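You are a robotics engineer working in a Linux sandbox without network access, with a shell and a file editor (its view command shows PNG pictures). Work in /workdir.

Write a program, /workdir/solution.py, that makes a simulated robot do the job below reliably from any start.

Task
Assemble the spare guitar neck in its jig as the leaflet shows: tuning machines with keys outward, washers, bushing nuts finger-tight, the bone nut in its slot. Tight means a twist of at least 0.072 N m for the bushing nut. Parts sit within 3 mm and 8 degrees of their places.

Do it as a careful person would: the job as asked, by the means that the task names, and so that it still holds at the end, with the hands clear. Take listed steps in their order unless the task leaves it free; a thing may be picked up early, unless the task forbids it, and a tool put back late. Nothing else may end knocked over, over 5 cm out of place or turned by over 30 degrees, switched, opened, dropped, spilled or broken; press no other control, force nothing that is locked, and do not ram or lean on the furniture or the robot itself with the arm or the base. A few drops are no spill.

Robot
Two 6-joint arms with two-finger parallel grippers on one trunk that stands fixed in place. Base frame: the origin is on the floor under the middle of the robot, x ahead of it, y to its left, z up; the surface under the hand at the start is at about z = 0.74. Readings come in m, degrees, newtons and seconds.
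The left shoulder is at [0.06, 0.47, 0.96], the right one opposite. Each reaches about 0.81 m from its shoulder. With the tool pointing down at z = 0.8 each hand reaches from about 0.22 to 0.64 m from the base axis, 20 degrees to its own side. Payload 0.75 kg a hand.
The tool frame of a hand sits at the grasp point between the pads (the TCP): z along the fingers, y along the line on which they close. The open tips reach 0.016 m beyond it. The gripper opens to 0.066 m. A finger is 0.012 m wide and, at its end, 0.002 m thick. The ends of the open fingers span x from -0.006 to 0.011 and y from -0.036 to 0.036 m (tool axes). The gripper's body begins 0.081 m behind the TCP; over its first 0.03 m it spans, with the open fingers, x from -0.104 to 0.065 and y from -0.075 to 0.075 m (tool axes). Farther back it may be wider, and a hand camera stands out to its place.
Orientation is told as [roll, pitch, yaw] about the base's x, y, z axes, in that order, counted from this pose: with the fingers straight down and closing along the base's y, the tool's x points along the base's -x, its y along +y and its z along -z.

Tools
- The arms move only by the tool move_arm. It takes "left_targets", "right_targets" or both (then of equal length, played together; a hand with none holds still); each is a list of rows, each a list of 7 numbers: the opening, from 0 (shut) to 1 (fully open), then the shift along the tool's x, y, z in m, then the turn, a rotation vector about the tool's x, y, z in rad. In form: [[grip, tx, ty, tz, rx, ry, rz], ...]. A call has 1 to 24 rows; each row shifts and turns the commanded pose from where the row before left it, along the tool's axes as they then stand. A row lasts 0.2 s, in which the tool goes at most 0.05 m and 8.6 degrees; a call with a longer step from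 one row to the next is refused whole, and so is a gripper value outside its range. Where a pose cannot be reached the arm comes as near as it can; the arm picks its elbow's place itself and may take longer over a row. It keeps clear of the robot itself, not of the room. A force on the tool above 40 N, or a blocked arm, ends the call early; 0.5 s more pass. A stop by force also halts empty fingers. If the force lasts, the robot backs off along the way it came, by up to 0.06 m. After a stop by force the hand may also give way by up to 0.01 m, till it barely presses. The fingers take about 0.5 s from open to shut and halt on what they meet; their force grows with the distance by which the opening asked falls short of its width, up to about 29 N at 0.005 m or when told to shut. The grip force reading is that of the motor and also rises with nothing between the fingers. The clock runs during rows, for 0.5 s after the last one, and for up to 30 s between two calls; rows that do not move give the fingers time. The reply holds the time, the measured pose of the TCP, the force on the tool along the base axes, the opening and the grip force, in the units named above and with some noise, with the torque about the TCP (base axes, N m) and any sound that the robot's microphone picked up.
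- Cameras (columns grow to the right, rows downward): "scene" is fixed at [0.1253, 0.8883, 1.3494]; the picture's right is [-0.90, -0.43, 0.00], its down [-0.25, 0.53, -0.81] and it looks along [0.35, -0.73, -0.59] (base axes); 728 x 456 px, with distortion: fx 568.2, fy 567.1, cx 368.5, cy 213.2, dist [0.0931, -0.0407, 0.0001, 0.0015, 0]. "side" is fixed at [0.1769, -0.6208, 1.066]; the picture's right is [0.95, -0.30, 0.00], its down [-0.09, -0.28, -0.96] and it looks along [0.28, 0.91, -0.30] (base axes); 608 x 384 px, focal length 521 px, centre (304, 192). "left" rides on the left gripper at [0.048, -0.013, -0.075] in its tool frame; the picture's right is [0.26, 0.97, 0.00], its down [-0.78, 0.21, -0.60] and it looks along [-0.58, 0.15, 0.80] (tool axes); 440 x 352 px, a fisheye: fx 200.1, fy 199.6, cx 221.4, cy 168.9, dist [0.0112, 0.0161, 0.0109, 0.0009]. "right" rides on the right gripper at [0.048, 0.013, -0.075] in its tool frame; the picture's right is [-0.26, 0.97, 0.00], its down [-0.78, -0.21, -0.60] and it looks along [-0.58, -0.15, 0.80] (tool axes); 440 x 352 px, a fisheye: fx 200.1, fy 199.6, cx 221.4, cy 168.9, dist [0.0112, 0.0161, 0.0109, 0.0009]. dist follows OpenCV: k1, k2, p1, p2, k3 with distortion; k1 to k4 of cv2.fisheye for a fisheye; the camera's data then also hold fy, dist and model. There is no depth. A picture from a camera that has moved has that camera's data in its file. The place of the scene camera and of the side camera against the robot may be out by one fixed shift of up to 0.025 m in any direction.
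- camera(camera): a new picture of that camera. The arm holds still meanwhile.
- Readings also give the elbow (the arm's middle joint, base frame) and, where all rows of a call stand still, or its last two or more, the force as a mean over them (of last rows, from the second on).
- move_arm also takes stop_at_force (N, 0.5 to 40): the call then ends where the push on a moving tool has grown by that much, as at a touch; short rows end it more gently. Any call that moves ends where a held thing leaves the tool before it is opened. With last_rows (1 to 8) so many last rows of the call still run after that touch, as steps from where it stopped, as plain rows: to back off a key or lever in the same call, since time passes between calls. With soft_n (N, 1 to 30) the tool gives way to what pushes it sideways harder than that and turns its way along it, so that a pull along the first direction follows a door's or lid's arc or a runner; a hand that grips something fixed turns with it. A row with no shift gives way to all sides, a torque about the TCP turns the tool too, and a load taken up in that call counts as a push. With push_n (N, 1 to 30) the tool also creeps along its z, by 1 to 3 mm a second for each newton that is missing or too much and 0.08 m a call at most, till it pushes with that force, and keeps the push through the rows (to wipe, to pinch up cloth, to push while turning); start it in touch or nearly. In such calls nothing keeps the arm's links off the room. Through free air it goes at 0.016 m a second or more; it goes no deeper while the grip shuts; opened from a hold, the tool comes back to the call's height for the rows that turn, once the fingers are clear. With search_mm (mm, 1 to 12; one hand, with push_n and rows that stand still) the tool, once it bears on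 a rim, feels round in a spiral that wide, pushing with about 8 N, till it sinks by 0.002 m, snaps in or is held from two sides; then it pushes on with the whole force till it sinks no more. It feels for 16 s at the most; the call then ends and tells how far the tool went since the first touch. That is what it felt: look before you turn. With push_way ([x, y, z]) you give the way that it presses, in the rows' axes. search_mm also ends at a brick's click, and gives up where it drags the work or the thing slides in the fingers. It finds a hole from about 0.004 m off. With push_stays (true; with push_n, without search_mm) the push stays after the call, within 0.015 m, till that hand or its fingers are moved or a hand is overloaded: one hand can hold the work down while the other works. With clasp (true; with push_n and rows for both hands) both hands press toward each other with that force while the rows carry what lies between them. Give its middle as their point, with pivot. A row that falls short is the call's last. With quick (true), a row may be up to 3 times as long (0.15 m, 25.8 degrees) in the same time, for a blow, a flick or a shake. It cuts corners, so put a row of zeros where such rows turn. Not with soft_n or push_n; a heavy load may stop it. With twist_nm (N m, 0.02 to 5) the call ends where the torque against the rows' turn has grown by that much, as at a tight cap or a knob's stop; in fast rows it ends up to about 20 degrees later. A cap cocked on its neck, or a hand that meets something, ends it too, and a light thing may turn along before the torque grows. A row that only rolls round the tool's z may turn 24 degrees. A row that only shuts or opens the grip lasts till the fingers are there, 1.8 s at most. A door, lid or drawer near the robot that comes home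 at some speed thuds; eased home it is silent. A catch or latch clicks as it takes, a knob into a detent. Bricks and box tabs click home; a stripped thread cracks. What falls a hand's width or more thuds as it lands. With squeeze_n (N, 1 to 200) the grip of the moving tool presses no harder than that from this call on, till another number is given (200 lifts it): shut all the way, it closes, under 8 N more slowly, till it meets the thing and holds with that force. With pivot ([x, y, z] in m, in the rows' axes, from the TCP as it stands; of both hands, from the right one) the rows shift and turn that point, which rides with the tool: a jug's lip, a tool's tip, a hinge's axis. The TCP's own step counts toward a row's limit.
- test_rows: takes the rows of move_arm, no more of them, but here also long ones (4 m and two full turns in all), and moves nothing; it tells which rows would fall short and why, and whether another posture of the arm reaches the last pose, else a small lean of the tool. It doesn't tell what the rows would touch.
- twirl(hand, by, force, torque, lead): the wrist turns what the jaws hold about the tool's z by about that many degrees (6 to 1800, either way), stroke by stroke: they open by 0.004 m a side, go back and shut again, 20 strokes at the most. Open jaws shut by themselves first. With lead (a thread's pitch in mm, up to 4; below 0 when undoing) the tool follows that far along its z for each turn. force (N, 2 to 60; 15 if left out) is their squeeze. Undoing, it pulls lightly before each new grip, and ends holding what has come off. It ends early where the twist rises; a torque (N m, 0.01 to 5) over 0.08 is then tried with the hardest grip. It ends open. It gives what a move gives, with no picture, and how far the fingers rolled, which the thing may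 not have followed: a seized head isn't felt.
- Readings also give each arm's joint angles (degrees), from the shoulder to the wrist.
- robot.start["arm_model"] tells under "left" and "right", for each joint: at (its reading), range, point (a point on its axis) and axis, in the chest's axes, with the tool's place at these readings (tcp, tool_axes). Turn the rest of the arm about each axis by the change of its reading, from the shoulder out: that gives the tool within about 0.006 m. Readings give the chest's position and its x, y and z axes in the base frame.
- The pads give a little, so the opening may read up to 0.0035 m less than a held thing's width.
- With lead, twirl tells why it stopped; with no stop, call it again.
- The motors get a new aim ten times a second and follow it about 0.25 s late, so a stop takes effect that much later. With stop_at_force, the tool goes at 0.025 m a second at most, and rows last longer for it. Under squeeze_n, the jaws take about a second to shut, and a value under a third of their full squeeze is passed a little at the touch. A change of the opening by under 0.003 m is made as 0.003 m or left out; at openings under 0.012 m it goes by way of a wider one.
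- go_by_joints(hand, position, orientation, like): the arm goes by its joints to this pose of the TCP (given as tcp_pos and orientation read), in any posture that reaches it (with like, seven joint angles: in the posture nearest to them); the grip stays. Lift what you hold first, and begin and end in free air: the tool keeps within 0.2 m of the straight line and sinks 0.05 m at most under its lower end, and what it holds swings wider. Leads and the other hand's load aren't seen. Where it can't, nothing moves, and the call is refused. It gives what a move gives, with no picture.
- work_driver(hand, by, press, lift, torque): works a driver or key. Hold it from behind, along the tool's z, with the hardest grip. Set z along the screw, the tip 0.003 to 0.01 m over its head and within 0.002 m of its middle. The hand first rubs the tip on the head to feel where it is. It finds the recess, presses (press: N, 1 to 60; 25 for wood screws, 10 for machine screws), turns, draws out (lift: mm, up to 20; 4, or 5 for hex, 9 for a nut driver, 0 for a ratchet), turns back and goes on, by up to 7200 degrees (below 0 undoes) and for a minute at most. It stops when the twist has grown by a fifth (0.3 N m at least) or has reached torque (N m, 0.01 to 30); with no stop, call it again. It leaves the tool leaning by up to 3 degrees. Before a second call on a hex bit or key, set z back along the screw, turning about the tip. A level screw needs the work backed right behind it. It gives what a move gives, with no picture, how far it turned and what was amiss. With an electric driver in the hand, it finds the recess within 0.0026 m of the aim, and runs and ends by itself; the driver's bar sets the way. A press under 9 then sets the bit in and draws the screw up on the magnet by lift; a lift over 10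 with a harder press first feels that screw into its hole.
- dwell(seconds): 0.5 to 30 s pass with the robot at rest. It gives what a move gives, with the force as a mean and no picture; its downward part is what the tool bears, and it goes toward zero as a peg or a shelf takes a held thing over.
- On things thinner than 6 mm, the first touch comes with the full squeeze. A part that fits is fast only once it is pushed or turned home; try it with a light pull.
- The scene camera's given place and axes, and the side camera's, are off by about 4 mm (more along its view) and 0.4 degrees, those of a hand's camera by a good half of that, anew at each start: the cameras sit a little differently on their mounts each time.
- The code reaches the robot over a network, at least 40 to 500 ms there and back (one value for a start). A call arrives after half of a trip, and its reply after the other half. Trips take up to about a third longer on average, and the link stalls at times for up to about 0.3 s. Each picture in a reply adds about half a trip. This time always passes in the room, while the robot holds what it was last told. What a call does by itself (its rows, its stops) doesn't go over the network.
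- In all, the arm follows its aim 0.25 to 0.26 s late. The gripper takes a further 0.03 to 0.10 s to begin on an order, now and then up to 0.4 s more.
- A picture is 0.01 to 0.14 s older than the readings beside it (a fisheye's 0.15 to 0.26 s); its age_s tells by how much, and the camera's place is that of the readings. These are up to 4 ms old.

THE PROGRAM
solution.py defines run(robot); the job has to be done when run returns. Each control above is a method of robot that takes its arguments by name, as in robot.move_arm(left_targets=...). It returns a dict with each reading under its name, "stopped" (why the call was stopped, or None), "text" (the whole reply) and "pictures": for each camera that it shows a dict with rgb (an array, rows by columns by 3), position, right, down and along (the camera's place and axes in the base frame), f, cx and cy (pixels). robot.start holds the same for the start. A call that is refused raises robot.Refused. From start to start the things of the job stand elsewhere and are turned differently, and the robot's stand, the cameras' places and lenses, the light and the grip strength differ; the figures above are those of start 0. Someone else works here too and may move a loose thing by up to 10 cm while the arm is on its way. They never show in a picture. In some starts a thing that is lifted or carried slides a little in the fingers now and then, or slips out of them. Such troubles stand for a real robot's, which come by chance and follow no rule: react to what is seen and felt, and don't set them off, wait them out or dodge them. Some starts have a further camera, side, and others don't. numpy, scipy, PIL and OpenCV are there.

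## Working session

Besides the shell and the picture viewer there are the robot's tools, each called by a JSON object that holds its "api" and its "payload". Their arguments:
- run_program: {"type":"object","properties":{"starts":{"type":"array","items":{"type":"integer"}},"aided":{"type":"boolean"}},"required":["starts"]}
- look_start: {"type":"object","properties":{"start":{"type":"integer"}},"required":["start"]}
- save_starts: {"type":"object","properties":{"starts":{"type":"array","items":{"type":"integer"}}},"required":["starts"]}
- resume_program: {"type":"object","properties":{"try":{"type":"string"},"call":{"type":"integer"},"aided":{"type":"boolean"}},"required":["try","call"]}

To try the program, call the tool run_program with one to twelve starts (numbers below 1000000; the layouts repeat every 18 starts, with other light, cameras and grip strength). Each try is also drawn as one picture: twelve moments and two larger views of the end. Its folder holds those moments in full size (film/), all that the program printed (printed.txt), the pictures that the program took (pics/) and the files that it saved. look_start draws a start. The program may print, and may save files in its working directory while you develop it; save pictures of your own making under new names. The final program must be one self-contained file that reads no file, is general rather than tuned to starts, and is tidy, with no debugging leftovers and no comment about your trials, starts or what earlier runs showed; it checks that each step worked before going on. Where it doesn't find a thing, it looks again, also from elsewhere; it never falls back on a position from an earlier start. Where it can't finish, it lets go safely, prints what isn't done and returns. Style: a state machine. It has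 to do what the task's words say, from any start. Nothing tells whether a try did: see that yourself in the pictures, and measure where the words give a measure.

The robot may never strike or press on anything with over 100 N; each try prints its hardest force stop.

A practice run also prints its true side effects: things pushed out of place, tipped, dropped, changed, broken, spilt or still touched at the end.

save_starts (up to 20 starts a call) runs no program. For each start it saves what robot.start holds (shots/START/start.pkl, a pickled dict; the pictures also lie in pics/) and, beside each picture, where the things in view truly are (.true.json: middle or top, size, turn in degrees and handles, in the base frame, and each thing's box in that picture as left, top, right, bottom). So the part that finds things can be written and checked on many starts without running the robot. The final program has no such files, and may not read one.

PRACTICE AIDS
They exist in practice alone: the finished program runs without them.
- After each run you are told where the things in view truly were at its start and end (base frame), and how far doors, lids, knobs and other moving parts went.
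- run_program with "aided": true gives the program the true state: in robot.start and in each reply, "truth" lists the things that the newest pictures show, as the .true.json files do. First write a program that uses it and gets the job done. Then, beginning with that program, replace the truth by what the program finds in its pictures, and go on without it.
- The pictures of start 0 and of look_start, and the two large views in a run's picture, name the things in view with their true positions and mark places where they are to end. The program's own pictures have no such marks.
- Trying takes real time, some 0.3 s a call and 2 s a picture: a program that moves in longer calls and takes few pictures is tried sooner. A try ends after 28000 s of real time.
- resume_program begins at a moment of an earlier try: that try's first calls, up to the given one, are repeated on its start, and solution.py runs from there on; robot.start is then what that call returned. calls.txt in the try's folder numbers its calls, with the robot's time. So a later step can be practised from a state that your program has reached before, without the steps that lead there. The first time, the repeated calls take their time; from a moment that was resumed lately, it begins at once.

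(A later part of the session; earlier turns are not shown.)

View /workdir/tmp/side.png

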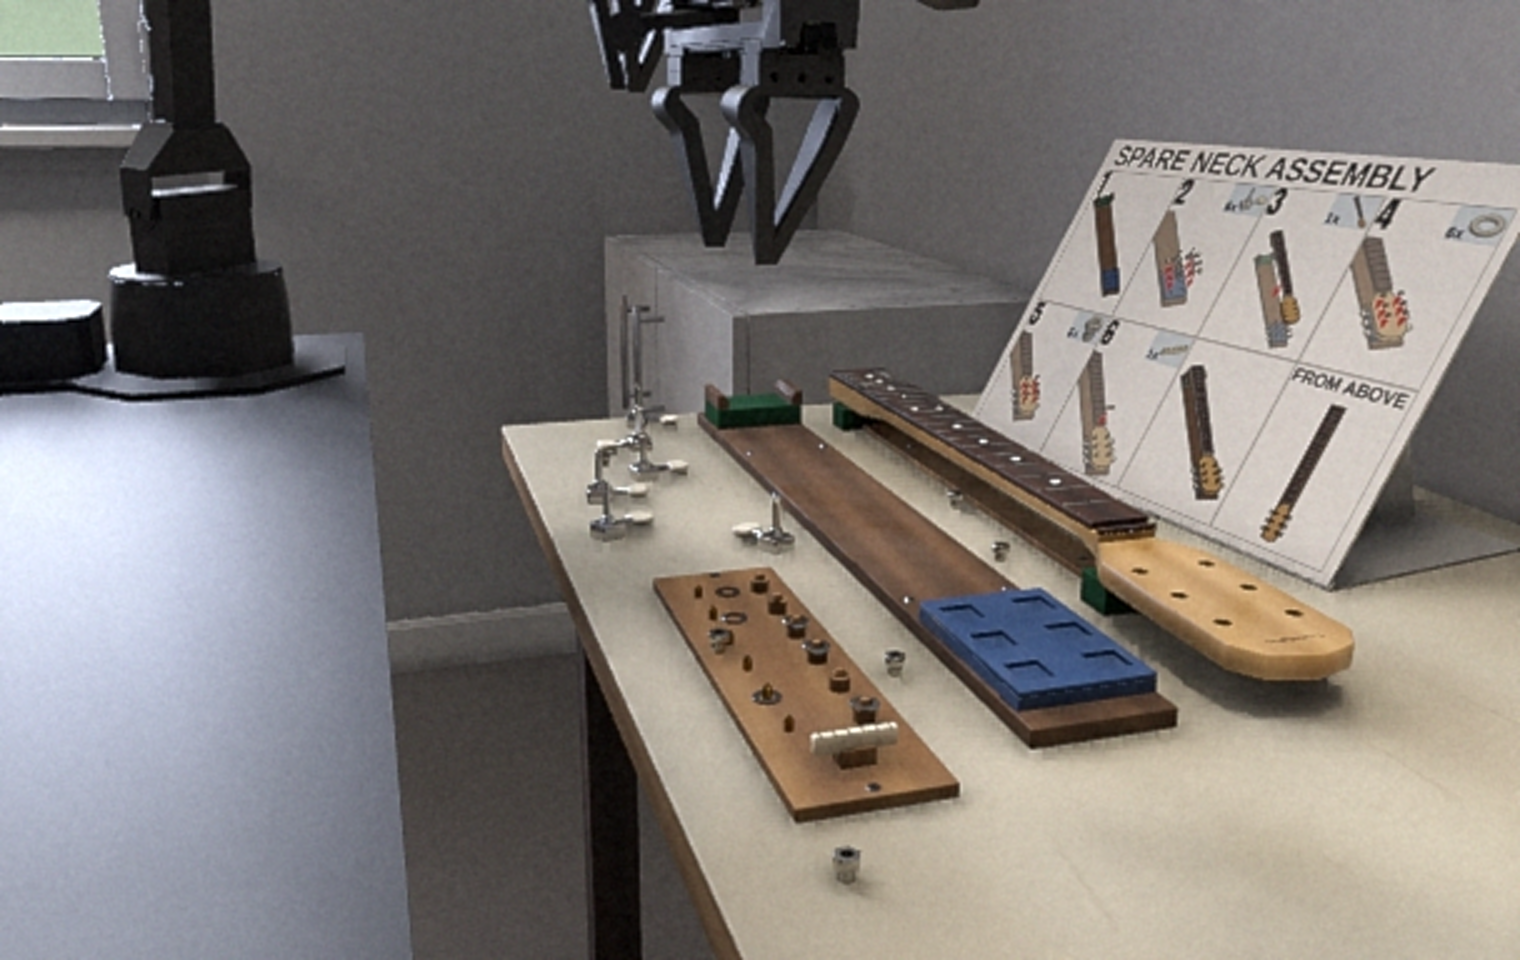

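View /workdir/tmp/left.png

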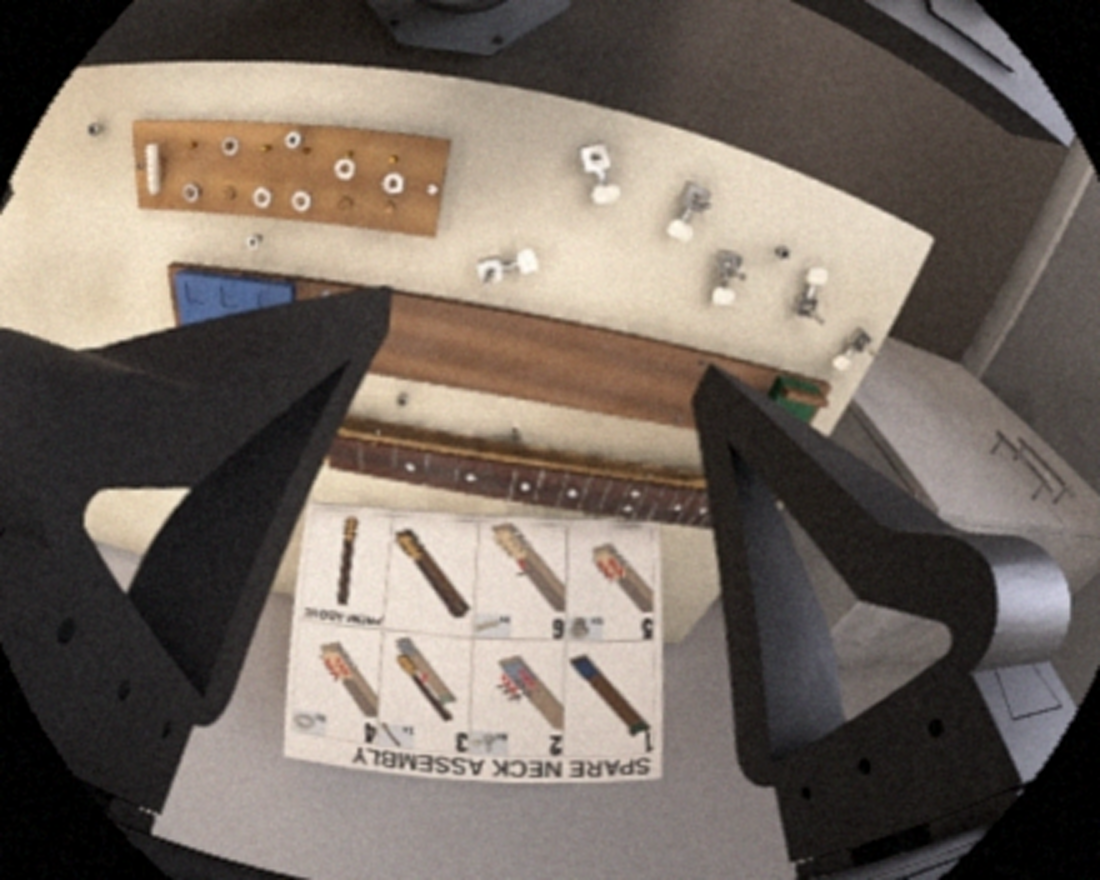

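View /workdir/tmp/right.png

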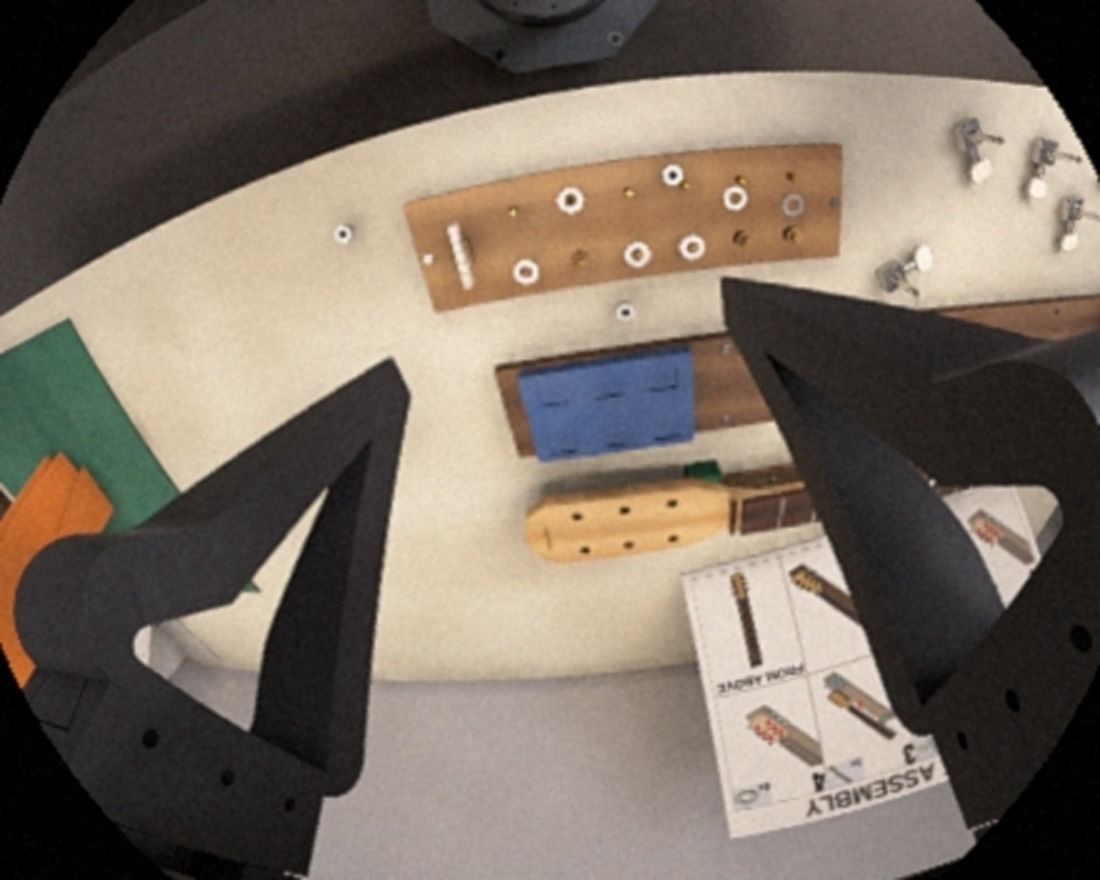

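```bash
cd /workdir; python3 -c "
import cv2, numpy as np
for k in range(3):
    ims=[cv2.imread(f'shots/{i}/pics/000_scene.png') for i in range(6*k,6*k+6)]
    print([i.shape for i in ims])
    ims=[cv2.resize(i,(800,500),interpolation=cv2.INTER_CUBIC) for i in ims]
    cv2.imwrite(f'tmp/m{k}.png',np.vstack([np.hstack(ims[2*j:2*j+2]) for j in range(3)]))
"; python3 - <<'E'
import json,glob,pickle
for s in range(18):
    th={}
    for f in glob.glob(f'/workdir/shots/{s}/pics/*.true.json'):
        for t in json.load(open(f))['things']:
            th[(t['name'],tuple(t['centre']))]=t
    d=pickle.load(open(f'/workdir/shots/{s}/start.pkl','rb'))
    print('START',s,d['left_tcp_pos'],d['right_tcp_pos'],d['chest position'],list(d['pictures']))
    for c,p in d['pictures'].items(): print('   cam',c,p['position'],p['along'],p['f'],p['rgb'].shape)
    for k in sorted(th): print('   ',k[0],k[1],th[k]['yaw'],th[k]['tilt'],th[k]['size'])
E
```

```text
[(456, 728, 3), (456, 728, 3), (456, 728, 3), (456, 728, 3), (456, 728, 3), (456, 728, 3)]
[(456, 728, 3), (456, 728, 3), (456, 728, 3), (456, 728, 3), (456, 728, 3), (456, 728, 3)]
[(456, 728, 3), (456, 728, 3), (456, 728, 3), (456, 728, 3), (456, 728, 3), (456, 728, 3)]
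START 0 [0.3515, 0.2265, 1.0642] [0.3494, -0.0346, 0.9923] [-0.0001, 0.0002, 0.96] ['scene', 'right', 'left', 'side']
   cam scene [0.1253 0.8883 1.3494] [ 0.3523 -0.7299 -0.5858] 568.2 (456, 728, 3)
   cam right [ 0.3031 -0.0209  1.0665] [ 0.566  -0.1637 -0.808 ] 200.1 (352, 440, 3)
   cam left [0.3051 0.2124 1.139 ] [ 0.5637  0.1631 -0.8097] 200.1 (352, 440, 3)
   cam side [ 0.1769 -0.6208  1.066 ] [ 0.284   0.9118 -0.2964] 521.2 (384, 608, 3)
    bone nut (0.383, -0.103, 0.76) -90.0 0 [0.005, 0.042, 0.01]
    bushing nut (0.364, 0.44, 0.746) 124.0 0 [0.013, 0.011, 0.012]
    bushing nut (0.604, 0.255, 0.746) -33.0 0 [0.013, 0.011, 0.012]
    guitar neck (0.633, 0.215, 0.775) -90.0 0 [0.661, 0.078, 0.025]
    tuning machine (0.347, 0.27, 0.76) -62.0 0 [0.022, 0.048, 0.041]
    tuning machine (0.358, 0.346, 0.76) -98.0 0 [0.022, 0.048, 0.041]
    tuning machine (0.39, 0.483, 0.76) 97.0 0 [0.022, 0.048, 0.041]
    tuning machine (0.403, 0.398, 0.76) -80.0 0 [0.022, 0.048, 0.041]
    tuning machine (0.433, 0.559, 0.76) -110.0 0 [0.022, 0.048, 0.041]
    tuning machine (0.436, 0.217, 0.76) 27.0 0 [0.022, 0.048, 0.041]
    washer (0.363, -0.029, 0.749) -91.0 0 [0.016, 0.016, 0.002]
    washer (0.375, 0.076, 0.749) -71.0 0 [0.016, 0.016, 0.002]
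    washer (0.383, 0.117, 0.749) -96.0 0 [0.016, 0.016, 0.002]
    washer (0.403, -0.065, 0.757) -90.0 0 [0.016, 0.016, 0.002]
    washer (0.403, 0.007, 0.757) -90.0 0 [0.016, 0.016, 0.002]
    washer (0.403, 0.043, 0.757) -90.0 0 [0.016, 0.016, 0.002]
START 1 [0.4277, 0.3658, 1.0108] [0.3498, -0.0294, 0.9619] [-0.0001, 0.0001, 0.9599] ['scene', 'right', 'left', 'side']
   cam scene [ 0.2041 -0.6092  1.0851] [ 0.2533  0.9325 -0.2575] 636.7 (456, 728, 3)
   cam right [ 0.3036 -0.0154  1.0363] [ 0.5685 -0.1669 -0.8055] 200.1 (352, 440, 3)
   cam left [0.3817 0.3524 1.0861] [ 0.5614  0.156  -0.8128] 200.1 (352, 440, 3)
   cam side [ 0.6617 -0.3467  1.5561] [-0.1755  0.5485 -0.8175] 494.8 (384, 608, 3)
    bone nut (0.383, -0.103, 0.76) -90.0 0 [0.005, 0.042, 0.01]
    bushing nut (0.458, 0.282, 0.746) 149.0 0 [0.013, 0.011, 0.012]
    bushing nut (0.58, 0.096, 0.746) -104.0 0 [0.013, 0.011, 0.012]
    guitar neck (0.633, 0.215, 0.775) -90.0 0 [0.661, 0.078, 0.025]
    tuning machine (0.338, 0.353, 0.76) 160.0 0 [0.022, 0.048, 0.041]
    tuning machine (0.366, 0.255, 0.76) -134.0 0 [0.022, 0.048, 0.041]
    tuning machine (0.374, 0.491, 0.76) -99.0 0 [0.022, 0.048, 0.041]
    tuning machine (0.398, 0.328, 0.76) -163.0 0 [0.022, 0.048, 0.041]
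    tuning machine (0.407, 0.416, 0.76) 86.0 0 [0.022, 0.048, 0.041]
    tuning machine (0.461, 0.479, 0.76) -169.0 0 [0.022, 0.048, 0.041]
    washer (0.372, -0.011, 0.749) -92.0 0 [0.016, 0.016, 0.002]
    washer (0.376, 0.044, 0.749) -96.0 0 [0.016, 0.016, 0.002]
    washer (0.377, -0.071, 0.749) -81.0 0 [0.016, 0.016, 0.002]
    washer (0.382, 0.087, 0.749) -95.0 0 [0.016, 0.016, 0.002]
    washer (0.407, 0.128, 0.749) -88.0 0 [0.016, 0.016, 0.002]
    washer (0.417, -0.026, 0.749) -90.0 0 [0.016, 0.016, 0.002]
START 2 [0.3526, 0.225, 1.0128] [0.3455, -0.0652, 0.9623] [0.0, -0.0, 0.9601] ['scene', 'right', 'left', 'side']
   cam scene [ 0.2575 -0.6179  1.1833] [ 0.2365  0.881  -0.4097] 538.0 (456, 728, 3)
   cam right [ 0.2988 -0.0513  1.037 ] [ 0.5649 -0.1631 -0.8089] 200.1 (352, 440, 3)
   cam left [0.3065 0.2115 1.088 ] [ 0.5629  0.1628 -0.8103] 200.1 (352, 440, 3)
   cam side [0.4489 1.0932 1.7445] [-0.0058 -0.6936 -0.7204] 527.5 (384, 608, 3)
    bone nut (0.383, -0.103, 0.76) -90.0 0 [0.005, 0.042, 0.01]
    bushing nut (0.46, -0.03, 0.746) -96.0 0 [0.013, 0.011, 0.012]
    bushing nut (0.58, 0.347, 0.746) 11.0 0 [0.013, 0.011, 0.012]
    guitar neck (0.633, 0.215, 0.775) -90.0 0 [0.661, 0.078, 0.025]
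    tuning machine (0.354, 0.177, 0.76) 60.0 0 [0.022, 0.048, 0.041]
    tuning machine (0.37, 0.453, 0.76) -117.0 0 [0.022, 0.048, 0.041]
    tuning machine (0.376, 0.385, 0.76) -135.0 0 [0.022, 0.048, 0.041]
    tuning machine (0.422, 0.254, 0.76) -86.0 0 [0.022, 0.048, 0.041]
    tuning machine (0.453, 0.123, 0.76) 140.0 0 [0.022, 0.048, 0.041]
    tuning machine (0.459, 0.32, 0.76) 166.0 0 [0.022, 0.048, 0.041]
    washer (0.371, 0.088, 0.749) -89.0 0 [0.016, 0.016, 0.002]
    washer (0.376, 0.043, 0.749) -78.0 0 [0.016, 0.016, 0.002]
    washer (0.378, 0.008, 0.749) -98.0 0 [0.016, 0.016, 0.002]
    washer (0.38, -0.042, 0.749) -77.0 0 [0.016, 0.016, 0.002]
    washer (0.391, 0.125, 0.749) -81.0 0 [0.016, 0.016, 0.002]
    washer (0.416, 0.065, 0.749) -91.0 0 [0.016, 0.016, 0.002]
START 3 [0.3371, 0.2475, 1.0692] [0.3485, -0.0501, 1.0242] [0.0002, 0.0001, 0.96] ['scene', 'right', 'left', 'side']
   cam scene [ 0.3633 -0.6573  1.078 ] [ 0.0877  0.9579 -0.2735] 586.3 (456, 728, 3)
   cam right [ 0.3016 -0.0359  1.0985] [ 0.5686 -0.164  -0.8061] 200.1 (352, 440, 3)
   cam left [0.2912 0.2348 1.1441] [ 0.5675  0.1613 -0.8074] 200.1 (352, 440, 3)
   cam side [0.1206 0.8286 1.4127] [ 0.4312 -0.6111 -0.6637] 463.4 (384, 608, 3)
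    bone nut (0.383, -0.103, 0.76) -90.0 0 [0.005, 0.042, 0.01]
    bushing nut (0.403, -0.168, 0.746) 104.0 0 [0.013, 0.011, 0.012]
    bushing nut (0.429, 0.281, 0.746) 23.0 0 [0.013, 0.011, 0.012]
    guitar neck (0.633, 0.215, 0.775) -90.0 0 [0.661, 0.078, 0.025]
    tuning machine (0.361, 0.183, 0.76) -16.0 0 [0.022, 0.048, 0.041]
    tuning machine (0.363, 0.528, 0.76) 124.0 0 [0.022, 0.048, 0.041]
    tuning machine (0.421, 0.225, 0.76) -149.0 0 [0.022, 0.048, 0.041]
    tuning machine (0.423, 0.321, 0.76) -118.0 0 [0.022, 0.048, 0.041]
    tuning machine (0.426, 0.384, 0.76) 155.0 0 [0.022, 0.048, 0.041]
    tuning machine (0.443, 0.023, 0.76) -178.0 0 [0.022, 0.048, 0.041]
    washer (0.375, 0.114, 0.749) -88.0 0 [0.016, 0.016, 0.002]
    washer (0.389, 0.042, 0.749) -95.0 0 [0.016, 0.016, 0.002]
    washer (0.392, -0.063, 0.753) -95.0 36 [0.016, 0.016, 0.002]
    washer (0.403, -0.029, 0.757) -90.0 0 [0.016, 0.016, 0.002]
    washer (0.403, 0.007, 0.757) -90.0 0 [0.016, 0.016, 0.002]
    washer (0.403, 0.079, 0.757) -90.0 0 [0.016, 0.016, 0.002]
START 4 [0.451, 0.287, 0.9895] [0.2816, -0.062, 1.0477] [-0.0001, -0.0001, 0.96] ['scene', 'right', 'left', 'side']
   cam scene [-0.1414 -0.3605  1.1686] [ 0.7003  0.5926 -0.3981] 636.7 (456, 728, 3)
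   cam right [ 0.2348 -0.0481  1.1217] [ 0.5702 -0.1645 -0.8048] 200.1 (352, 440, 3)
   cam left [0.4053 0.2739 1.0647] [ 0.5633  0.157  -0.8112] 200.1 (352, 440, 3)
   cam side [0.19   0.8129 1.4794] [ 0.3627 -0.572  -0.7357] 420.1 (384, 608, 3)
    bone nut (0.383, -0.103, 0.76) -90.0 0 [0.005, 0.042, 0.01]
    bushing nut (0.442, 0.391, 0.746) 173.0 0 [0.013, 0.011, 0.012]
    bushing nut (0.504, -0.163, 0.746) -18.0 0 [0.013, 0.011, 0.012]
    guitar neck (0.633, 0.215, 0.775) -90.0 0 [0.661, 0.078, 0.025]
    tuning machine (0.368, 0.233, 0.76) -128.0 0 [0.022, 0.048, 0.041]
    tuning machine (0.374, 0.295, 0.76) -91.0 0 [0.022, 0.048, 0.041]
    tuning machine (0.401, 0.576, 0.76) 65.0 0 [0.022, 0.048, 0.041]
    tuning machine (0.438, 0.343, 0.76) 14.0 0 [0.022, 0.048, 0.041]
    tuning machine (0.449, 0.151, 0.76) -149.0 0 [0.022, 0.048, 0.041]
    tuning machine (0.452, 0.487, 0.76) -48.0 0 [0.022, 0.048, 0.041]
    washer (0.368, 0.043, 0.754) -97.0 39 [0.016, 0.016, 0.002]
    washer (0.37, -0.064, 0.753) -84.0 36 [0.016, 0.016, 0.002]
    washer (0.374, 0.005, 0.749) -80.0 0 [0.016, 0.016, 0.002]
    washer (0.385, 0.115, 0.749) -91.0 0 [0.016, 0.016, 0.002]
    washer (0.389, -0.028, 0.749) -88.0 0 [0.016, 0.016, 0.002]
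    washer (0.403, 0.079, 0.757) -90.0 0 [0.016, 0.016, 0.002]
START 5 [0.3058, 0.1786, 1.0681] [0.3292, -0.1259, 0.9897] [0.0001, 0.0001, 0.9599] ['scene', 'right', 'left', 'side']
   cam scene [ 0.0944 -0.6458  1.2328] [ 0.2836  0.8078 -0.5167] 636.7 (456, 728, 3)
   cam right [ 0.2822 -0.1122  1.0641] [ 0.5644 -0.165  -0.8089] 200.1 (352, 440, 3)
   cam left [0.2599 0.1655 1.1433] [ 0.5659  0.1627 -0.8083] 200.1 (352, 440, 3)
   cam side [-0.3976 -0.7916  2.0399] [ 0.4644  0.5063 -0.7266] 527.5 (384, 608, 3)
    bone nut (0.283, -0.203, 0.76) -90.0 0 [0.005, 0.042, 0.01]
    bushing nut (0.269, -0.229, 0.754) -174.0 0 [0.013, 0.011, 0.012]
    bushing nut (0.469, 0.01, 0.746) 115.0 0 [0.013, 0.011, 0.012]
    guitar neck (0.533, 0.115, 0.775) -90.0 0 [0.661, 0.078, 0.025]
    tuning machine (0.239, 0.116, 0.76) -135.0 0 [0.022, 0.048, 0.041]
    tuning machine (0.244, 0.38, 0.76) 63.0 0 [0.022, 0.048, 0.041]
    tuning machine (0.256, 0.248, 0.76) 80.0 0 [0.022, 0.048, 0.041]
    tuning machine (0.323, 0.099, 0.76) -112.0 0 [0.022, 0.048, 0.041]
    tuning machine (0.33, 0.478, 0.76) -96.0 0 [0.022, 0.048, 0.041]
    tuning machine (0.352, 0.238, 0.76) 43.0 0 [0.022, 0.048, 0.041]
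    washer (0.273, -0.162, 0.749) -88.0 0 [0.016, 0.016, 0.002]
    washer (0.279, -0.012, 0.749) -98.0 0 [0.016, 0.016, 0.002]
    washer (0.282, -0.087, 0.749) -103.0 0 [0.016, 0.016, 0.002]
    washer (0.284, 0.026, 0.749) -83.0 0 [0.016, 0.016, 0.002]
    washer (0.286, -0.124, 0.749) -84.0 0 [0.016, 0.016, 0.002]
    washer (0.316, -0.043, 0.749) -92.0 0 [0.016, 0.016, 0.002]
START 6 [0.4428, 0.3404, 1.0204] [0.2755, -0.0873, 1.0648] [-0.0, 0.0001, 0.96] ['scene', 'right', 'left', 'side']
   cam scene [0.1178 0.2565 1.7305] [ 0.3527 -0.1015 -0.9302] 594.1 (456, 728, 3)
   cam right [ 0.2288 -0.0734  1.1387] [ 0.5688 -0.1628 -0.8062] 200.1 (352, 440, 3)
   cam left [0.3967 0.3264 1.0955] [ 0.5603  0.1586 -0.813 ] 200.1 (352, 440, 3)
   cam side [0.3608 1.258  1.5067] [ 0.0772 -0.8405 -0.5363] 527.5 (384, 608, 3)
    bone nut (0.383, -0.103, 0.76) -90.0 0 [0.005, 0.042, 0.01]
    bushing nut (0.501, -0.13, 0.746) 82.0 0 [0.013, 0.011, 0.012]
    bushing nut (0.608, 0.09, 0.746) -145.0 0 [0.013, 0.011, 0.012]
    guitar neck (0.633, 0.215, 0.775) -90.0 0 [0.661, 0.078, 0.025]
    tuning machine (0.333, 0.245, 0.76) 16.0 0 [0.022, 0.048, 0.041]
    tuning machine (0.372, 0.468, 0.76) -98.0 0 [0.022, 0.048, 0.041]
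    tuning machine (0.388, 0.395, 0.76) -100.0 0 [0.022, 0.048, 0.041]
    tuning machine (0.41, 0.214, 0.76) -90.0 0 [0.022, 0.048, 0.041]
    tuning machine (0.41, 0.291, 0.76) 37.0 0 [0.022, 0.048, 0.041]
    tuning machine (0.446, 0.374, 0.76) -3.0 0 [0.022, 0.048, 0.041]
    washer (0.37, 0.115, 0.753) -90.0 35 [0.016, 0.016, 0.002]
    washer (0.374, 0.076, 0.749) -75.0 0 [0.016, 0.016, 0.002]
    washer (0.388, -0.025, 0.749) -88.0 0 [0.016, 0.016, 0.002]
    washer (0.403, -0.065, 0.757) -90.0 0 [0.016, 0.016, 0.002]
    washer (0.403, 0.007, 0.757) -90.0 0 [0.016, 0.016, 0.002]
    washer (0.403, 0.043, 0.757) -90.0 0 [0.016, 0.016, 0.002]
START 7 [0.3705, 0.1918, 1.0045] [0.342, -0.0865, 1.0332] [0.0, 0.0001, 0.9602] ['scene', 'right', 'left', 'side']
   cam scene [ 0.0227 -0.2282  1.5273] [ 0.4721  0.4465 -0.7601] 567.2 (456, 728, 3)
   cam right [ 0.295  -0.0727  1.1076] [ 0.5679 -0.1593 -0.8076] 200.1 (352, 440, 3)
   cam left [0.3249 0.1781 1.0796] [ 0.5636  0.1634 -0.8097] 200.1 (352, 440, 3)
   cam side [0.1483 0.8589 1.4084] [ 0.4063 -0.6562 -0.6359] 473.5 (384, 608, 3)
    bone nut (0.383, -0.103, 0.76) -90.0 0 [0.005, 0.042, 0.01]
    bushing nut (0.348, 0.348, 0.746) 157.0 0 [0.013, 0.011, 0.012]
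    bushing nut (0.374, -0.055, 0.754) 89.0 0 [0.013, 0.011, 0.012]
    guitar neck (0.633, 0.215, 0.775) -90.0 0 [0.661, 0.078, 0.025]
    tuning machine (0.391, 0.517, 0.76) 130.0 0 [0.022, 0.048, 0.041]
    tuning machine (0.4, 0.263, 0.76) 43.0 0 [0.022, 0.048, 0.041]
    tuning machine (0.416, 0.359, 0.76) -131.0 0 [0.022, 0.048, 0.041]
    tuning machine (0.422, 0.442, 0.76) 97.0 0 [0.022, 0.048, 0.041]
    tuning machine (0.446, 0.537, 0.76) -2.0 0 [0.022, 0.048, 0.041]
    tuning machine (0.45, 0.026, 0.76) 73.0 0 [0.022, 0.048, 0.041]
    washer (0.375, 0.004, 0.749) -103.0 0 [0.016, 0.016, 0.002]
    washer (0.375, 0.086, 0.749) -77.0 0 [0.016, 0.016, 0.002]
    washer (0.378, 0.119, 0.749) -95.0 0 [0.016, 0.016, 0.002]
    washer (0.403, -0.029, 0.757) -90.0 0 [0.016, 0.016, 0.002]
    washer (0.415, 0.077, 0.753) -92.0 32 [0.016, 0.016, 0.002]
    washer (0.416, -0.061, 0.749) -91.0 0 [0.016, 0.016, 0.002]
START 8 [0.3222, 0.1464, 1.0627] [0.3341, -0.1145, 1.0326] [-0.0, 0.0, 0.9601] ['scene', 'right', 'left', 'side']
   cam scene [ 0.1021 -0.6312  1.2348] [ 0.4151  0.7783 -0.4711] 632.5 (456, 728, 3)
   cam right [ 0.2871 -0.1012  1.1069] [ 0.5655 -0.1657 -0.8079] 200.1 (352, 440, 3)
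   cam left [0.2745 0.1328 1.1374] [ 0.5666  0.1633 -0.8077] 200.1 (352, 440, 3)
   cam side [0.0835 0.7873 1.3987] [ 0.4304 -0.6562 -0.6199] 497.1 (384, 608, 3)
    bone nut (0.333, -0.203, 0.76) -90.0 0 [0.005, 0.042, 0.01]
    bushing nut (0.4, -0.055, 0.746) -107.0 0 [0.013, 0.011, 0.012]
    bushing nut (0.537, 0.246, 0.746) 31.0 0 [0.013, 0.011, 0.012]
    guitar neck (0.583, 0.115, 0.775) -90.0 0 [0.661, 0.078, 0.025]
    tuning machine (0.312, 0.288, 0.76) -155.0 0 [0.022, 0.048, 0.041]
    tuning machine (0.319, 0.175, 0.76) -75.0 0 [0.022, 0.048, 0.041]
    tuning machine (0.326, 0.1, 0.76) -138.0 0 [0.022, 0.048, 0.041]
    tuning machine (0.33, 0.369, 0.76) 160.0 0 [0.022, 0.048, 0.041]
    tuning machine (0.374, 0.444, 0.76) 46.0 0 [0.022, 0.048, 0.041]
    tuning machine (0.395, 0.152, 0.76) -24.0 0 [0.022, 0.048, 0.041]
    washer (0.318, -0.011, 0.749) -86.0 0 [0.016, 0.016, 0.002]
    washer (0.321, -0.146, 0.749) -99.0 0 [0.016, 0.016, 0.002]
    washer (0.321, -0.049, 0.749) -85.0 0 [0.016, 0.016, 0.002]
    washer (0.335, -0.091, 0.749) -85.0 0 [0.016, 0.016, 0.002]
    washer (0.353, -0.057, 0.757) -90.0 0 [0.016, 0.016, 0.002]
    washer (0.365, -0.158, 0.749) -88.0 0 [0.016, 0.016, 0.002]
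START 9 [0.3033, 0.1825, 1.0856] [0.3475, -0.0502, 0.9906] [0.0001, 0.0001, 0.9601] ['scene', 'right', 'left', 'side']
   cam scene [-0.1038 -0.4305  1.1397] [ 0.6923  0.6526 -0.3079] 636.7 (456, 728, 3)
   cam right [ 0.3013 -0.0366  1.0646] [ 0.5667 -0.1615 -0.8079] 200.1 (352, 440, 3)
   cam left [0.2566 0.1687 1.1603] [ 0.5674  0.1621 -0.8074] 200.1 (352, 440, 3)
   cam side [0.0833 0.902  1.3437] [ 0.3948 -0.7337 -0.5529] 505.2 (384, 608, 3)
    bone nut (0.383, -0.103, 0.76) -90.0 0 [0.005, 0.042, 0.01]
    bushing nut (0.423, 0.258, 0.746) -6.0 0 [0.013, 0.011, 0.012]
    bushing nut (0.569, 0.131, 0.746) 50.0 0 [0.013, 0.011, 0.012]
    guitar neck (0.633, 0.215, 0.775) -90.0 0 [0.661, 0.078, 0.025]
    tuning machine (0.364, 0.388, 0.76) -116.0 0 [0.022, 0.048, 0.041]
    tuning machine (0.369, 0.269, 0.76) -69.0 0 [0.022, 0.048, 0.041]
    tuning machine (0.388, 0.448, 0.76) -59.0 0 [0.022, 0.048, 0.041]
    tuning machine (0.406, 0.526, 0.76) 86.0 0 [0.022, 0.048, 0.041]
    tuning machine (0.436, 0.369, 0.76) -20.0 0 [0.022, 0.048, 0.041]
    tuning machine (0.441, 0.19, 0.76) -167.0 0 [0.022, 0.048, 0.041]
    washer (0.383, 0.093, 0.749) -89.0 0 [0.016, 0.016, 0.002]
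    washer (0.389, 0.005, 0.749) -76.0 0 [0.016, 0.016, 0.002]
    washer (0.403, -0.065, 0.757) -90.0 0 [0.016, 0.016, 0.002]
    washer (0.403, -0.029, 0.757) -90.0 0 [0.016, 0.016, 0.002]
    washer (0.403, 0.043, 0.757) -90.0 0 [0.016, 0.016, 0.002]
    washer (0.413, 0.128, 0.749) -89.0 0 [0.016, 0.016, 0.002]
START 10 [0.4118, 0.2278, 0.9989] [0.2762, -0.0838, 1.0751] [-0.0002, 0.0, 0.9601] ['scene', 'right', 'left', 'side']
   cam scene [ 0.1436 -0.636   1.0653] [ 0.3202  0.9131 -0.2523] 606.6 (456, 728, 3)
   cam right [ 0.2298 -0.07    1.1495] [ 0.5686 -0.1642 -0.806 ] 200.1 (352, 440, 3)
   cam left [0.3652 0.2139 1.0742] [ 0.5624  0.1613 -0.811 ] 200.1 (352, 440, 3)
   cam side [ 0.3108 -0.3702  1.6024] [ 0.1814  0.5199 -0.8347] 420.0 (384, 608, 3)
    bone nut (0.384, -0.103, 0.76) -90.0 0 [0.005, 0.042, 0.01]
    bushing nut (0.391, 0.283, 0.746) -50.0 0 [0.013, 0.011, 0.012]
    bushing nut (0.579, 0.302, 0.746) -30.0 0 [0.013, 0.011, 0.012]
    guitar neck (0.633, 0.215, 0.775) -90.0 0 [0.661, 0.078, 0.025]
    tuning machine (0.358, 0.525, 0.76) 109.0 0 [0.022, 0.048, 0.041]
    tuning machine (0.39, 0.467, 0.76) 117.0 0 [0.022, 0.048, 0.041]
    tuning machine (0.424, 0.36, 0.76) -66.0 0 [0.022, 0.048, 0.041]
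    tuning machine (0.44, 0.295, 0.76) -1.0 0 [0.022, 0.048, 0.041]
    tuning machine (0.449, 0.211, 0.76) 108.0 0 [0.022, 0.048, 0.041]
    tuning machine (0.456, 0.459, 0.76) -153.0 0 [0.022, 0.048, 0.041]
    washer (0.377, 0.054, 0.749) -85.0 0 [0.016, 0.016, 0.002]
    washer (0.38, -0.063, 0.749) -77.0 0 [0.016, 0.016, 0.002]
    washer (0.388, 0.092, 0.749) -82.0 0 [0.016, 0.016, 0.002]
    washer (0.389, -0.028, 0.749) -82.0 0 [0.016, 0.016, 0.002]
    washer (0.389, 0.009, 0.749) -87.0 0 [0.016, 0.016, 0.002]
    washer (0.416, 0.125, 0.749) -92.0 0 [0.016, 0.016, 0.002]
START 11 [0.2976, 0.1923, 1.082] [0.3428, -0.076, 0.9628] [-0.0001, -0.0002, 0.96] ['scene', 'right', 'left', 'side']
   cam scene [-0.1939 -0.4283  1.1209] [ 0.7537  0.6004 -0.2674] 636.7 (456, 728, 3)
   cam right [ 0.2959 -0.0627  1.0369] [ 0.5674 -0.1656 -0.8066] 200.1 (352, 440, 3)
   cam left [0.25   0.1786 1.1569] [ 0.5665  0.1637 -0.8076] 200.1 (352, 440, 3)
   cam side [0.1461 0.8398 1.4211] [ 0.3362 -0.669  -0.6629] 466.4 (384, 608, 3)
    bone nut (0.383, -0.103, 0.76) -90.0 0 [0.005, 0.042, 0.01]
    bushing nut (0.327, 0.172, 0.746) 99.0 180 [0.013, 0.011, 0.012]
    bushing nut (0.59, 0.294, 0.746) -108.0 0 [0.013, 0.011, 0.012]
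    guitar neck (0.633, 0.215, 0.775) -90.0 0 [0.661, 0.078, 0.025]
    tuning machine (0.342, 0.329, 0.76) 19.0 0 [0.022, 0.048, 0.041]
    tuning machine (0.35, 0.212, 0.76) 92.0 0 [0.022, 0.048, 0.041]
    tuning machine (0.406, 0.533, 0.76) -68.0 0 [0.022, 0.048, 0.041]
    tuning machine (0.408, 0.401, 0.76) 125.0 0 [0.022, 0.048, 0.041]
    tuning machine (0.448, 0.315, 0.76) -88.0 0 [0.022, 0.048, 0.041]
    tuning machine (0.453, 0.106, 0.76) -131.0 0 [0.022, 0.048, 0.041]
    washer (0.374, 0.045, 0.749) -98.0 0 [0.016, 0.016, 0.002]
    washer (0.374, 0.122, 0.749) -97.0 0 [0.016, 0.016, 0.002]
    washer (0.38, -0.025, 0.749) -95.0 0 [0.016, 0.016, 0.002]
    washer (0.403, 0.007, 0.757) -90.0 0 [0.016, 0.016, 0.002]
    washer (0.403, 0.079, 0.757) -90.0 0 [0.016, 0.016, 0.002]
    washer (0.417, -0.065, 0.749) -86.0 0 [0.016, 0.016, 0.002]
START 12 [0.3578, 0.313, 1.0587] [0.3484, -0.0492, 1.0123] [-0.0001, 0.0, 0.9601] ['scene', 'right', 'left', 'side']
   cam scene [-0.2118 -0.3176  1.0758] [ 0.7849  0.5777 -0.2242] 636.7 (456, 728, 3)
   cam right [ 0.3011 -0.0355  1.0864] [ 0.5673 -0.1635 -0.8071] 200.1 (352, 440, 3)
   cam left [0.3111 0.3006 1.1334] [ 0.5628  0.16   -0.811 ] 200.1 (352, 440, 3)
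   cam side [-0.1828 -0.3545  1.7854] [ 0.5139  0.4356 -0.739 ] 527.5 (384, 608, 3)
    bone nut (0.383, -0.103, 0.76) -90.0 0 [0.005, 0.042, 0.01]
    bushing nut (0.421, 0.192, 0.746) 21.0 0 [0.013, 0.011, 0.012]
    bushing nut (0.589, 0.363, 0.746) 70.0 0 [0.013, 0.011, 0.012]
    guitar neck (0.633, 0.215, 0.775) -90.0 0 [0.661, 0.078, 0.025]
    tuning machine (0.339, 0.342, 0.76) -32.0 0 [0.022, 0.048, 0.041]
    tuning machine (0.349, 0.547, 0.76) -159.0 0 [0.022, 0.048, 0.041]
    tuning machine (0.378, 0.429, 0.76) 170.0 0 [0.022, 0.048, 0.041]
    tuning machine (0.418, 0.276, 0.76) -39.0 0 [0.022, 0.048, 0.041]
    tuning machine (0.427, 0.509, 0.76) -51.0 0 [0.022, 0.048, 0.041]
    tuning machine (0.462, 0.11, 0.76) -180.0 0 [0.022, 0.048, 0.041]
    washer (0.377, -0.068, 0.749) -59.0 0 [0.016, 0.016, 0.002]
    washer (0.378, 0.042, 0.749) -64.0 0 [0.016, 0.016, 0.002]
    washer (0.384, 0.093, 0.749) -99.0 0 [0.016, 0.016, 0.002]
    washer (0.391, 0.008, 0.753) -97.0 34 [0.016, 0.016, 0.002]
    washer (0.403, -0.029, 0.757) -90.0 0 [0.016, 0.016, 0.002]
    washer (0.406, 0.128, 0.749) -99.0 0 [0.016, 0.016, 0.002]
START 13 [0.4159, 0.1976, 0.9639] [0.3298, -0.1262, 1.0458] [0.0001, 0.0, 0.9602] ['scene', 'right', 'left', 'side']
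   cam scene [ 0.1008 -0.7478  1.0754] [ 0.3917  0.8728 -0.2912] 636.7 (456, 728, 3)
   cam right [ 0.2827 -0.1131  1.1201] [ 0.5663 -0.1606 -0.8084] 200.1 (352, 440, 3)
   cam left [0.3692 0.1847 1.0391] [ 0.5619  0.1619 -0.8113] 200.1 (352, 440, 3)
   cam side [ 0.7535 -0.4285  1.5485] [-0.4088  0.4858 -0.7726] 485.6 (384, 608, 3)
    bone nut (0.333, -0.203, 0.76) -90.0 0 [0.005, 0.042, 0.01]
    bushing nut (0.395, 0.044, 0.746) -138.0 180 [0.013, 0.011, 0.012]
    bushing nut (0.535, 0.158, 0.746) 179.0 180 [0.013, 0.011, 0.012]
    guitar neck (0.583, 0.115, 0.775) -90.0 0 [0.661, 0.078, 0.025]
    tuning machine (0.293, 0.243, 0.76) -87.0 0 [0.022, 0.048, 0.041]
    tuning machine (0.314, 0.139, 0.76) 100.0 0 [0.022, 0.048, 0.041]
    tuning machine (0.319, 0.394, 0.76) -53.0 0 [0.022, 0.048, 0.041]
    tuning machine (0.34, 0.323, 0.76) 84.0 0 [0.022, 0.048, 0.041]
    tuning machine (0.401, -0.141, 0.76) 131.0 0 [0.022, 0.048, 0.041]
    tuning machine (0.406, 0.277, 0.76) 163.0 0 [0.022, 0.048, 0.041]
    washer (0.326, -0.056, 0.749) -107.0 0 [0.016, 0.016, 0.002]
    washer (0.327, -0.167, 0.749) -91.0 0 [0.016, 0.016, 0.002]
    washer (0.353, -0.129, 0.757) -90.0 0 [0.016, 0.016, 0.002]
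    washer (0.353, -0.093, 0.757) -90.0 0 [0.016, 0.016, 0.002]
    washer (0.353, -0.021, 0.757) -90.0 0 [0.016, 0.016, 0.002]
    washer (0.364, 0.018, 0.753) -84.0 35 [0.016, 0.016, 0.002]
START 14 [0.417, 0.355, 1.0163] [0.2796, -0.0721, 1.0625] [0.0001, 0.0, 0.9599] ['scene', 'right', 'left', 'side']
   cam scene [0.2696 0.8508 1.4768] [ 0.178  -0.6692 -0.7215] 604.9 (456, 728, 3)
   cam right [ 0.2327 -0.058   1.1369] [ 0.5675 -0.1616 -0.8074] 200.1 (352, 440, 3)
   cam left [0.3706 0.3424 1.0914] [ 0.5625  0.1569 -0.8118] 200.1 (352, 440, 3)
   cam side [ 0.6004 -0.5039  1.4771] [-0.2071  0.672  -0.711 ] 475.0 (384, 608, 3)
    bone nut (0.383, -0.103, 0.76) -90.0 0 [0.005, 0.042, 0.01]
    bushing nut (0.404, 0.219, 0.746) -59.0 0 [0.013, 0.011, 0.012]
    bushing nut (0.587, 0.323, 0.746) -137.0 180 [0.013, 0.011, 0.012]
    guitar neck (0.633, 0.215, 0.775) -90.0 0 [0.661, 0.078, 0.025]
    tuning machine (0.352, 0.355, 0.76) -81.0 0 [0.022, 0.048, 0.041]
    tuning machine (0.361, 0.498, 0.76) 17.0 0 [0.022, 0.048, 0.041]
    tuning machine (0.391, 0.257, 0.76) -97.0 0 [0.022, 0.048, 0.041]
    tuning machine (0.427, 0.321, 0.76) 121.0 0 [0.022, 0.048, 0.041]
    tuning machine (0.433, 0.46, 0.76) 154.0 0 [0.022, 0.048, 0.041]
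    tuning machine (0.434, 0.168, 0.76) 97.0 0 [0.022, 0.048, 0.041]
    washer (0.378, 0.09, 0.749) -105.0 0 [0.016, 0.016, 0.002]
    washer (0.38, -0.065, 0.749) -87.0 0 [0.016, 0.016, 0.002]
    washer (0.38, -0.026, 0.749) -100.0 0 [0.016, 0.016, 0.002]
    washer (0.389, 0.047, 0.749) -93.0 0 [0.016, 0.016, 0.002]
    washer (0.391, 0.126, 0.749) -86.0 0 [0.016, 0.016, 0.002]
    washer (0.414, 0.006, 0.753) -88.0 35 [0.016, 0.016, 0.002]
START 15 [0.4447, 0.2925, 0.9906] [0.3465, -0.0597, 0.9625] [-0.0001, 0.0, 0.9601] ['scene', 'right', 'left', 'side']
   cam scene [-0.1976 -0.232   1.2006] [ 0.7842  0.4883 -0.3829] 636.7 (456, 728, 3)
   cam right [ 0.2994 -0.0457  1.0369] [ 0.5678 -0.1645 -0.8066] 200.1 (352, 440, 3)
   cam left [0.3981 0.2794 1.0655] [ 0.5603  0.1594 -0.8128] 200.1 (352, 440, 3)
   cam side [0.2919 1.0407 1.7796] [ 0.1424 -0.6425 -0.7529] 527.5 (384, 608, 3)
    bone nut (0.383, -0.103, 0.76) -90.0 0 [0.005, 0.042, 0.01]
    bushing nut (0.569, 0.271, 0.746) 178.0 0 [0.013, 0.011, 0.012]
    bushing nut (0.569, 0.315, 0.746) -49.0 0 [0.013, 0.011, 0.012]
    guitar neck (0.633, 0.215, 0.775) -90.0 0 [0.661, 0.078, 0.025]
    tuning machine (0.341, 0.303, 0.76) 73.0 0 [0.022, 0.048, 0.041]
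    tuning machine (0.346, 0.43, 0.76) 123.0 0 [0.022, 0.048, 0.041]
    tuning machine (0.386, 0.544, 0.76) 133.0 0 [0.022, 0.048, 0.041]
    tuning machine (0.415, 0.351, 0.76) -79.0 0 [0.022, 0.048, 0.041]
    tuning machine (0.416, 0.204, 0.76) 38.0 0 [0.022, 0.048, 0.041]
    tuning machine (0.42, 0.276, 0.76) -156.0 0 [0.022, 0.048, 0.041]
    washer (0.367, 0.056, 0.749) -87.0 0 [0.016, 0.016, 0.002]
    washer (0.378, 0.016, 0.749) -80.0 0 [0.016, 0.016, 0.002]
    washer (0.38, 0.121, 0.749) -104.0 0 [0.016, 0.016, 0.002]
    washer (0.403, 0.079, 0.757) -90.0 0 [0.016, 0.016, 0.002]
    washer (0.413, -0.024, 0.753) -82.0 35 [0.016, 0.016, 0.002]
    washer (0.415, -0.057, 0.749) -90.0 0 [0.016, 0.016, 0.002]
START 16 [0.3185, 0.1546, 1.0533] [0.3312, -0.1221, 1.0479] [-0.0002, 0.0002, 0.9599] ['scene', 'right', 'left', 'side']
   cam scene [ 0.149  -0.6709  1.1846] [ 0.2502  0.8749 -0.4146] 636.7 (456, 728, 3)
   cam right [ 0.2846 -0.1082  1.1222] [ 0.5659 -0.164  -0.8079] 200.1 (352, 440, 3)
   cam left [0.2721 0.1404 1.1282] [ 0.5671  0.1635 -0.8072] 200.1 (352, 440, 3)
   cam side [ 0.7882 -0.2037  1.6115] [-0.4288  0.2947 -0.854 ] 481.4 (384, 608, 3)
    bone nut (0.333, -0.203, 0.76) -90.0 0 [0.005, 0.042, 0.01]
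    bushing nut (0.347, 0.048, 0.754) -90.0 0 [0.013, 0.011, 0.012]
    bushing nut (0.412, -0.075, 0.746) -26.0 0 [0.013, 0.011, 0.012]
    guitar neck (0.583, 0.115, 0.775) -90.0 0 [0.661, 0.078, 0.025]
    tuning machine (0.321, 0.218, 0.76) -111.0 0 [0.022, 0.048, 0.041]
    tuning machine (0.326, 0.403, 0.76) -12.0 0 [0.022, 0.048, 0.041]
    tuning machine (0.337, 0.337, 0.76) -141.0 0 [0.022, 0.048, 0.041]
    tuning machine (0.341, 0.28, 0.76) -81.0 0 [0.022, 0.048, 0.041]
    tuning machine (0.372, 0.14, 0.76) -118.0 0 [0.022, 0.048, 0.041]
    tuning machine (0.4, 0.366, 0.76) 122.0 0 [0.022, 0.048, 0.041]
    washer (0.321, -0.079, 0.749) -101.0 0 [0.016, 0.016, 0.002]
    washer (0.323, -0.169, 0.749) -96.0 0 [0.016, 0.016, 0.002]
    washer (0.333, -0.022, 0.749) -91.0 0 [0.016, 0.016, 0.002]
    washer (0.335, 0.013, 0.749) -100.0 0 [0.016, 0.016, 0.002]
    washer (0.353, -0.093, 0.757) -90.0 0 [0.016, 0.016, 0.002]
    washer (0.364, -0.13, 0.753) -96.0 35 [0.016, 0.016, 0.002]
START 17 [0.3583, 0.216, 1.0424] [0.2787, -0.0754, 1.0762] [0.0, 0.0001, 0.96] ['scene', 'right', 'left', 'side']
   cam scene [0.5753 0.1656 1.7775] [-0.1214  0.0222 -0.9924] 513.8 (456, 728, 3)
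   cam right [ 0.2319 -0.0614  1.1505] [ 0.5698 -0.1628 -0.8055] 200.1 (352, 440, 3)
   cam left [0.3123 0.202  1.1174] [ 0.5639  0.1637 -0.8094] 200.1 (352, 440, 3)
   cam side [0.0281 1.0286 1.6989] [ 0.3158 -0.63   -0.7095] 527.5 (384, 608, 3)
    bone nut (0.383, -0.103, 0.76) -90.0 0 [0.005, 0.042, 0.01]
    bushing nut (0.44, -0.162, 0.746) -76.0 0 [0.013, 0.011, 0.012]
    bushing nut (0.451, 0.058, 0.746) 52.0 0 [0.013, 0.011, 0.012]
    guitar neck (0.633, 0.215, 0.775) -90.0 0 [0.661, 0.078, 0.025]
    tuning machine (0.344, 0.541, 0.76) 23.0 0 [0.022, 0.048, 0.041]
    tuning machine (0.354, 0.45, 0.76) -47.0 0 [0.022, 0.048, 0.041]
    tuning machine (0.395, 0.354, 0.76) -49.0 0 [0.022, 0.048, 0.041]
    tuning machine (0.41, 0.257, 0.76) 107.0 0 [0.022, 0.048, 0.041]
    tuning machine (0.449, 0.155, 0.76) -39.0 0 [0.022, 0.048, 0.041]
    tuning machine (0.45, 0.41, 0.76) 7.0 0 [0.022, 0.048, 0.041]
    washer (0.367, -0.031, 0.754) -95.0 40 [0.016, 0.016, 0.002]
    washer (0.403, -0.065, 0.757) -90.0 0 [0.016, 0.016, 0.002]
    washer (0.403, 0.043, 0.757) -90.0 0 [0.016, 0.016, 0.002]
    washer (0.403, 0.079, 0.757) -90.0 0 [0.016, 0.016, 0.002]
    washer (0.403, 0.115, 0.757) -90.0 0 [0.016, 0.016, 0.002]
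    washer (0.414, 0.008, 0.753) -87.0 36 [0.016, 0.016, 0.002]
```

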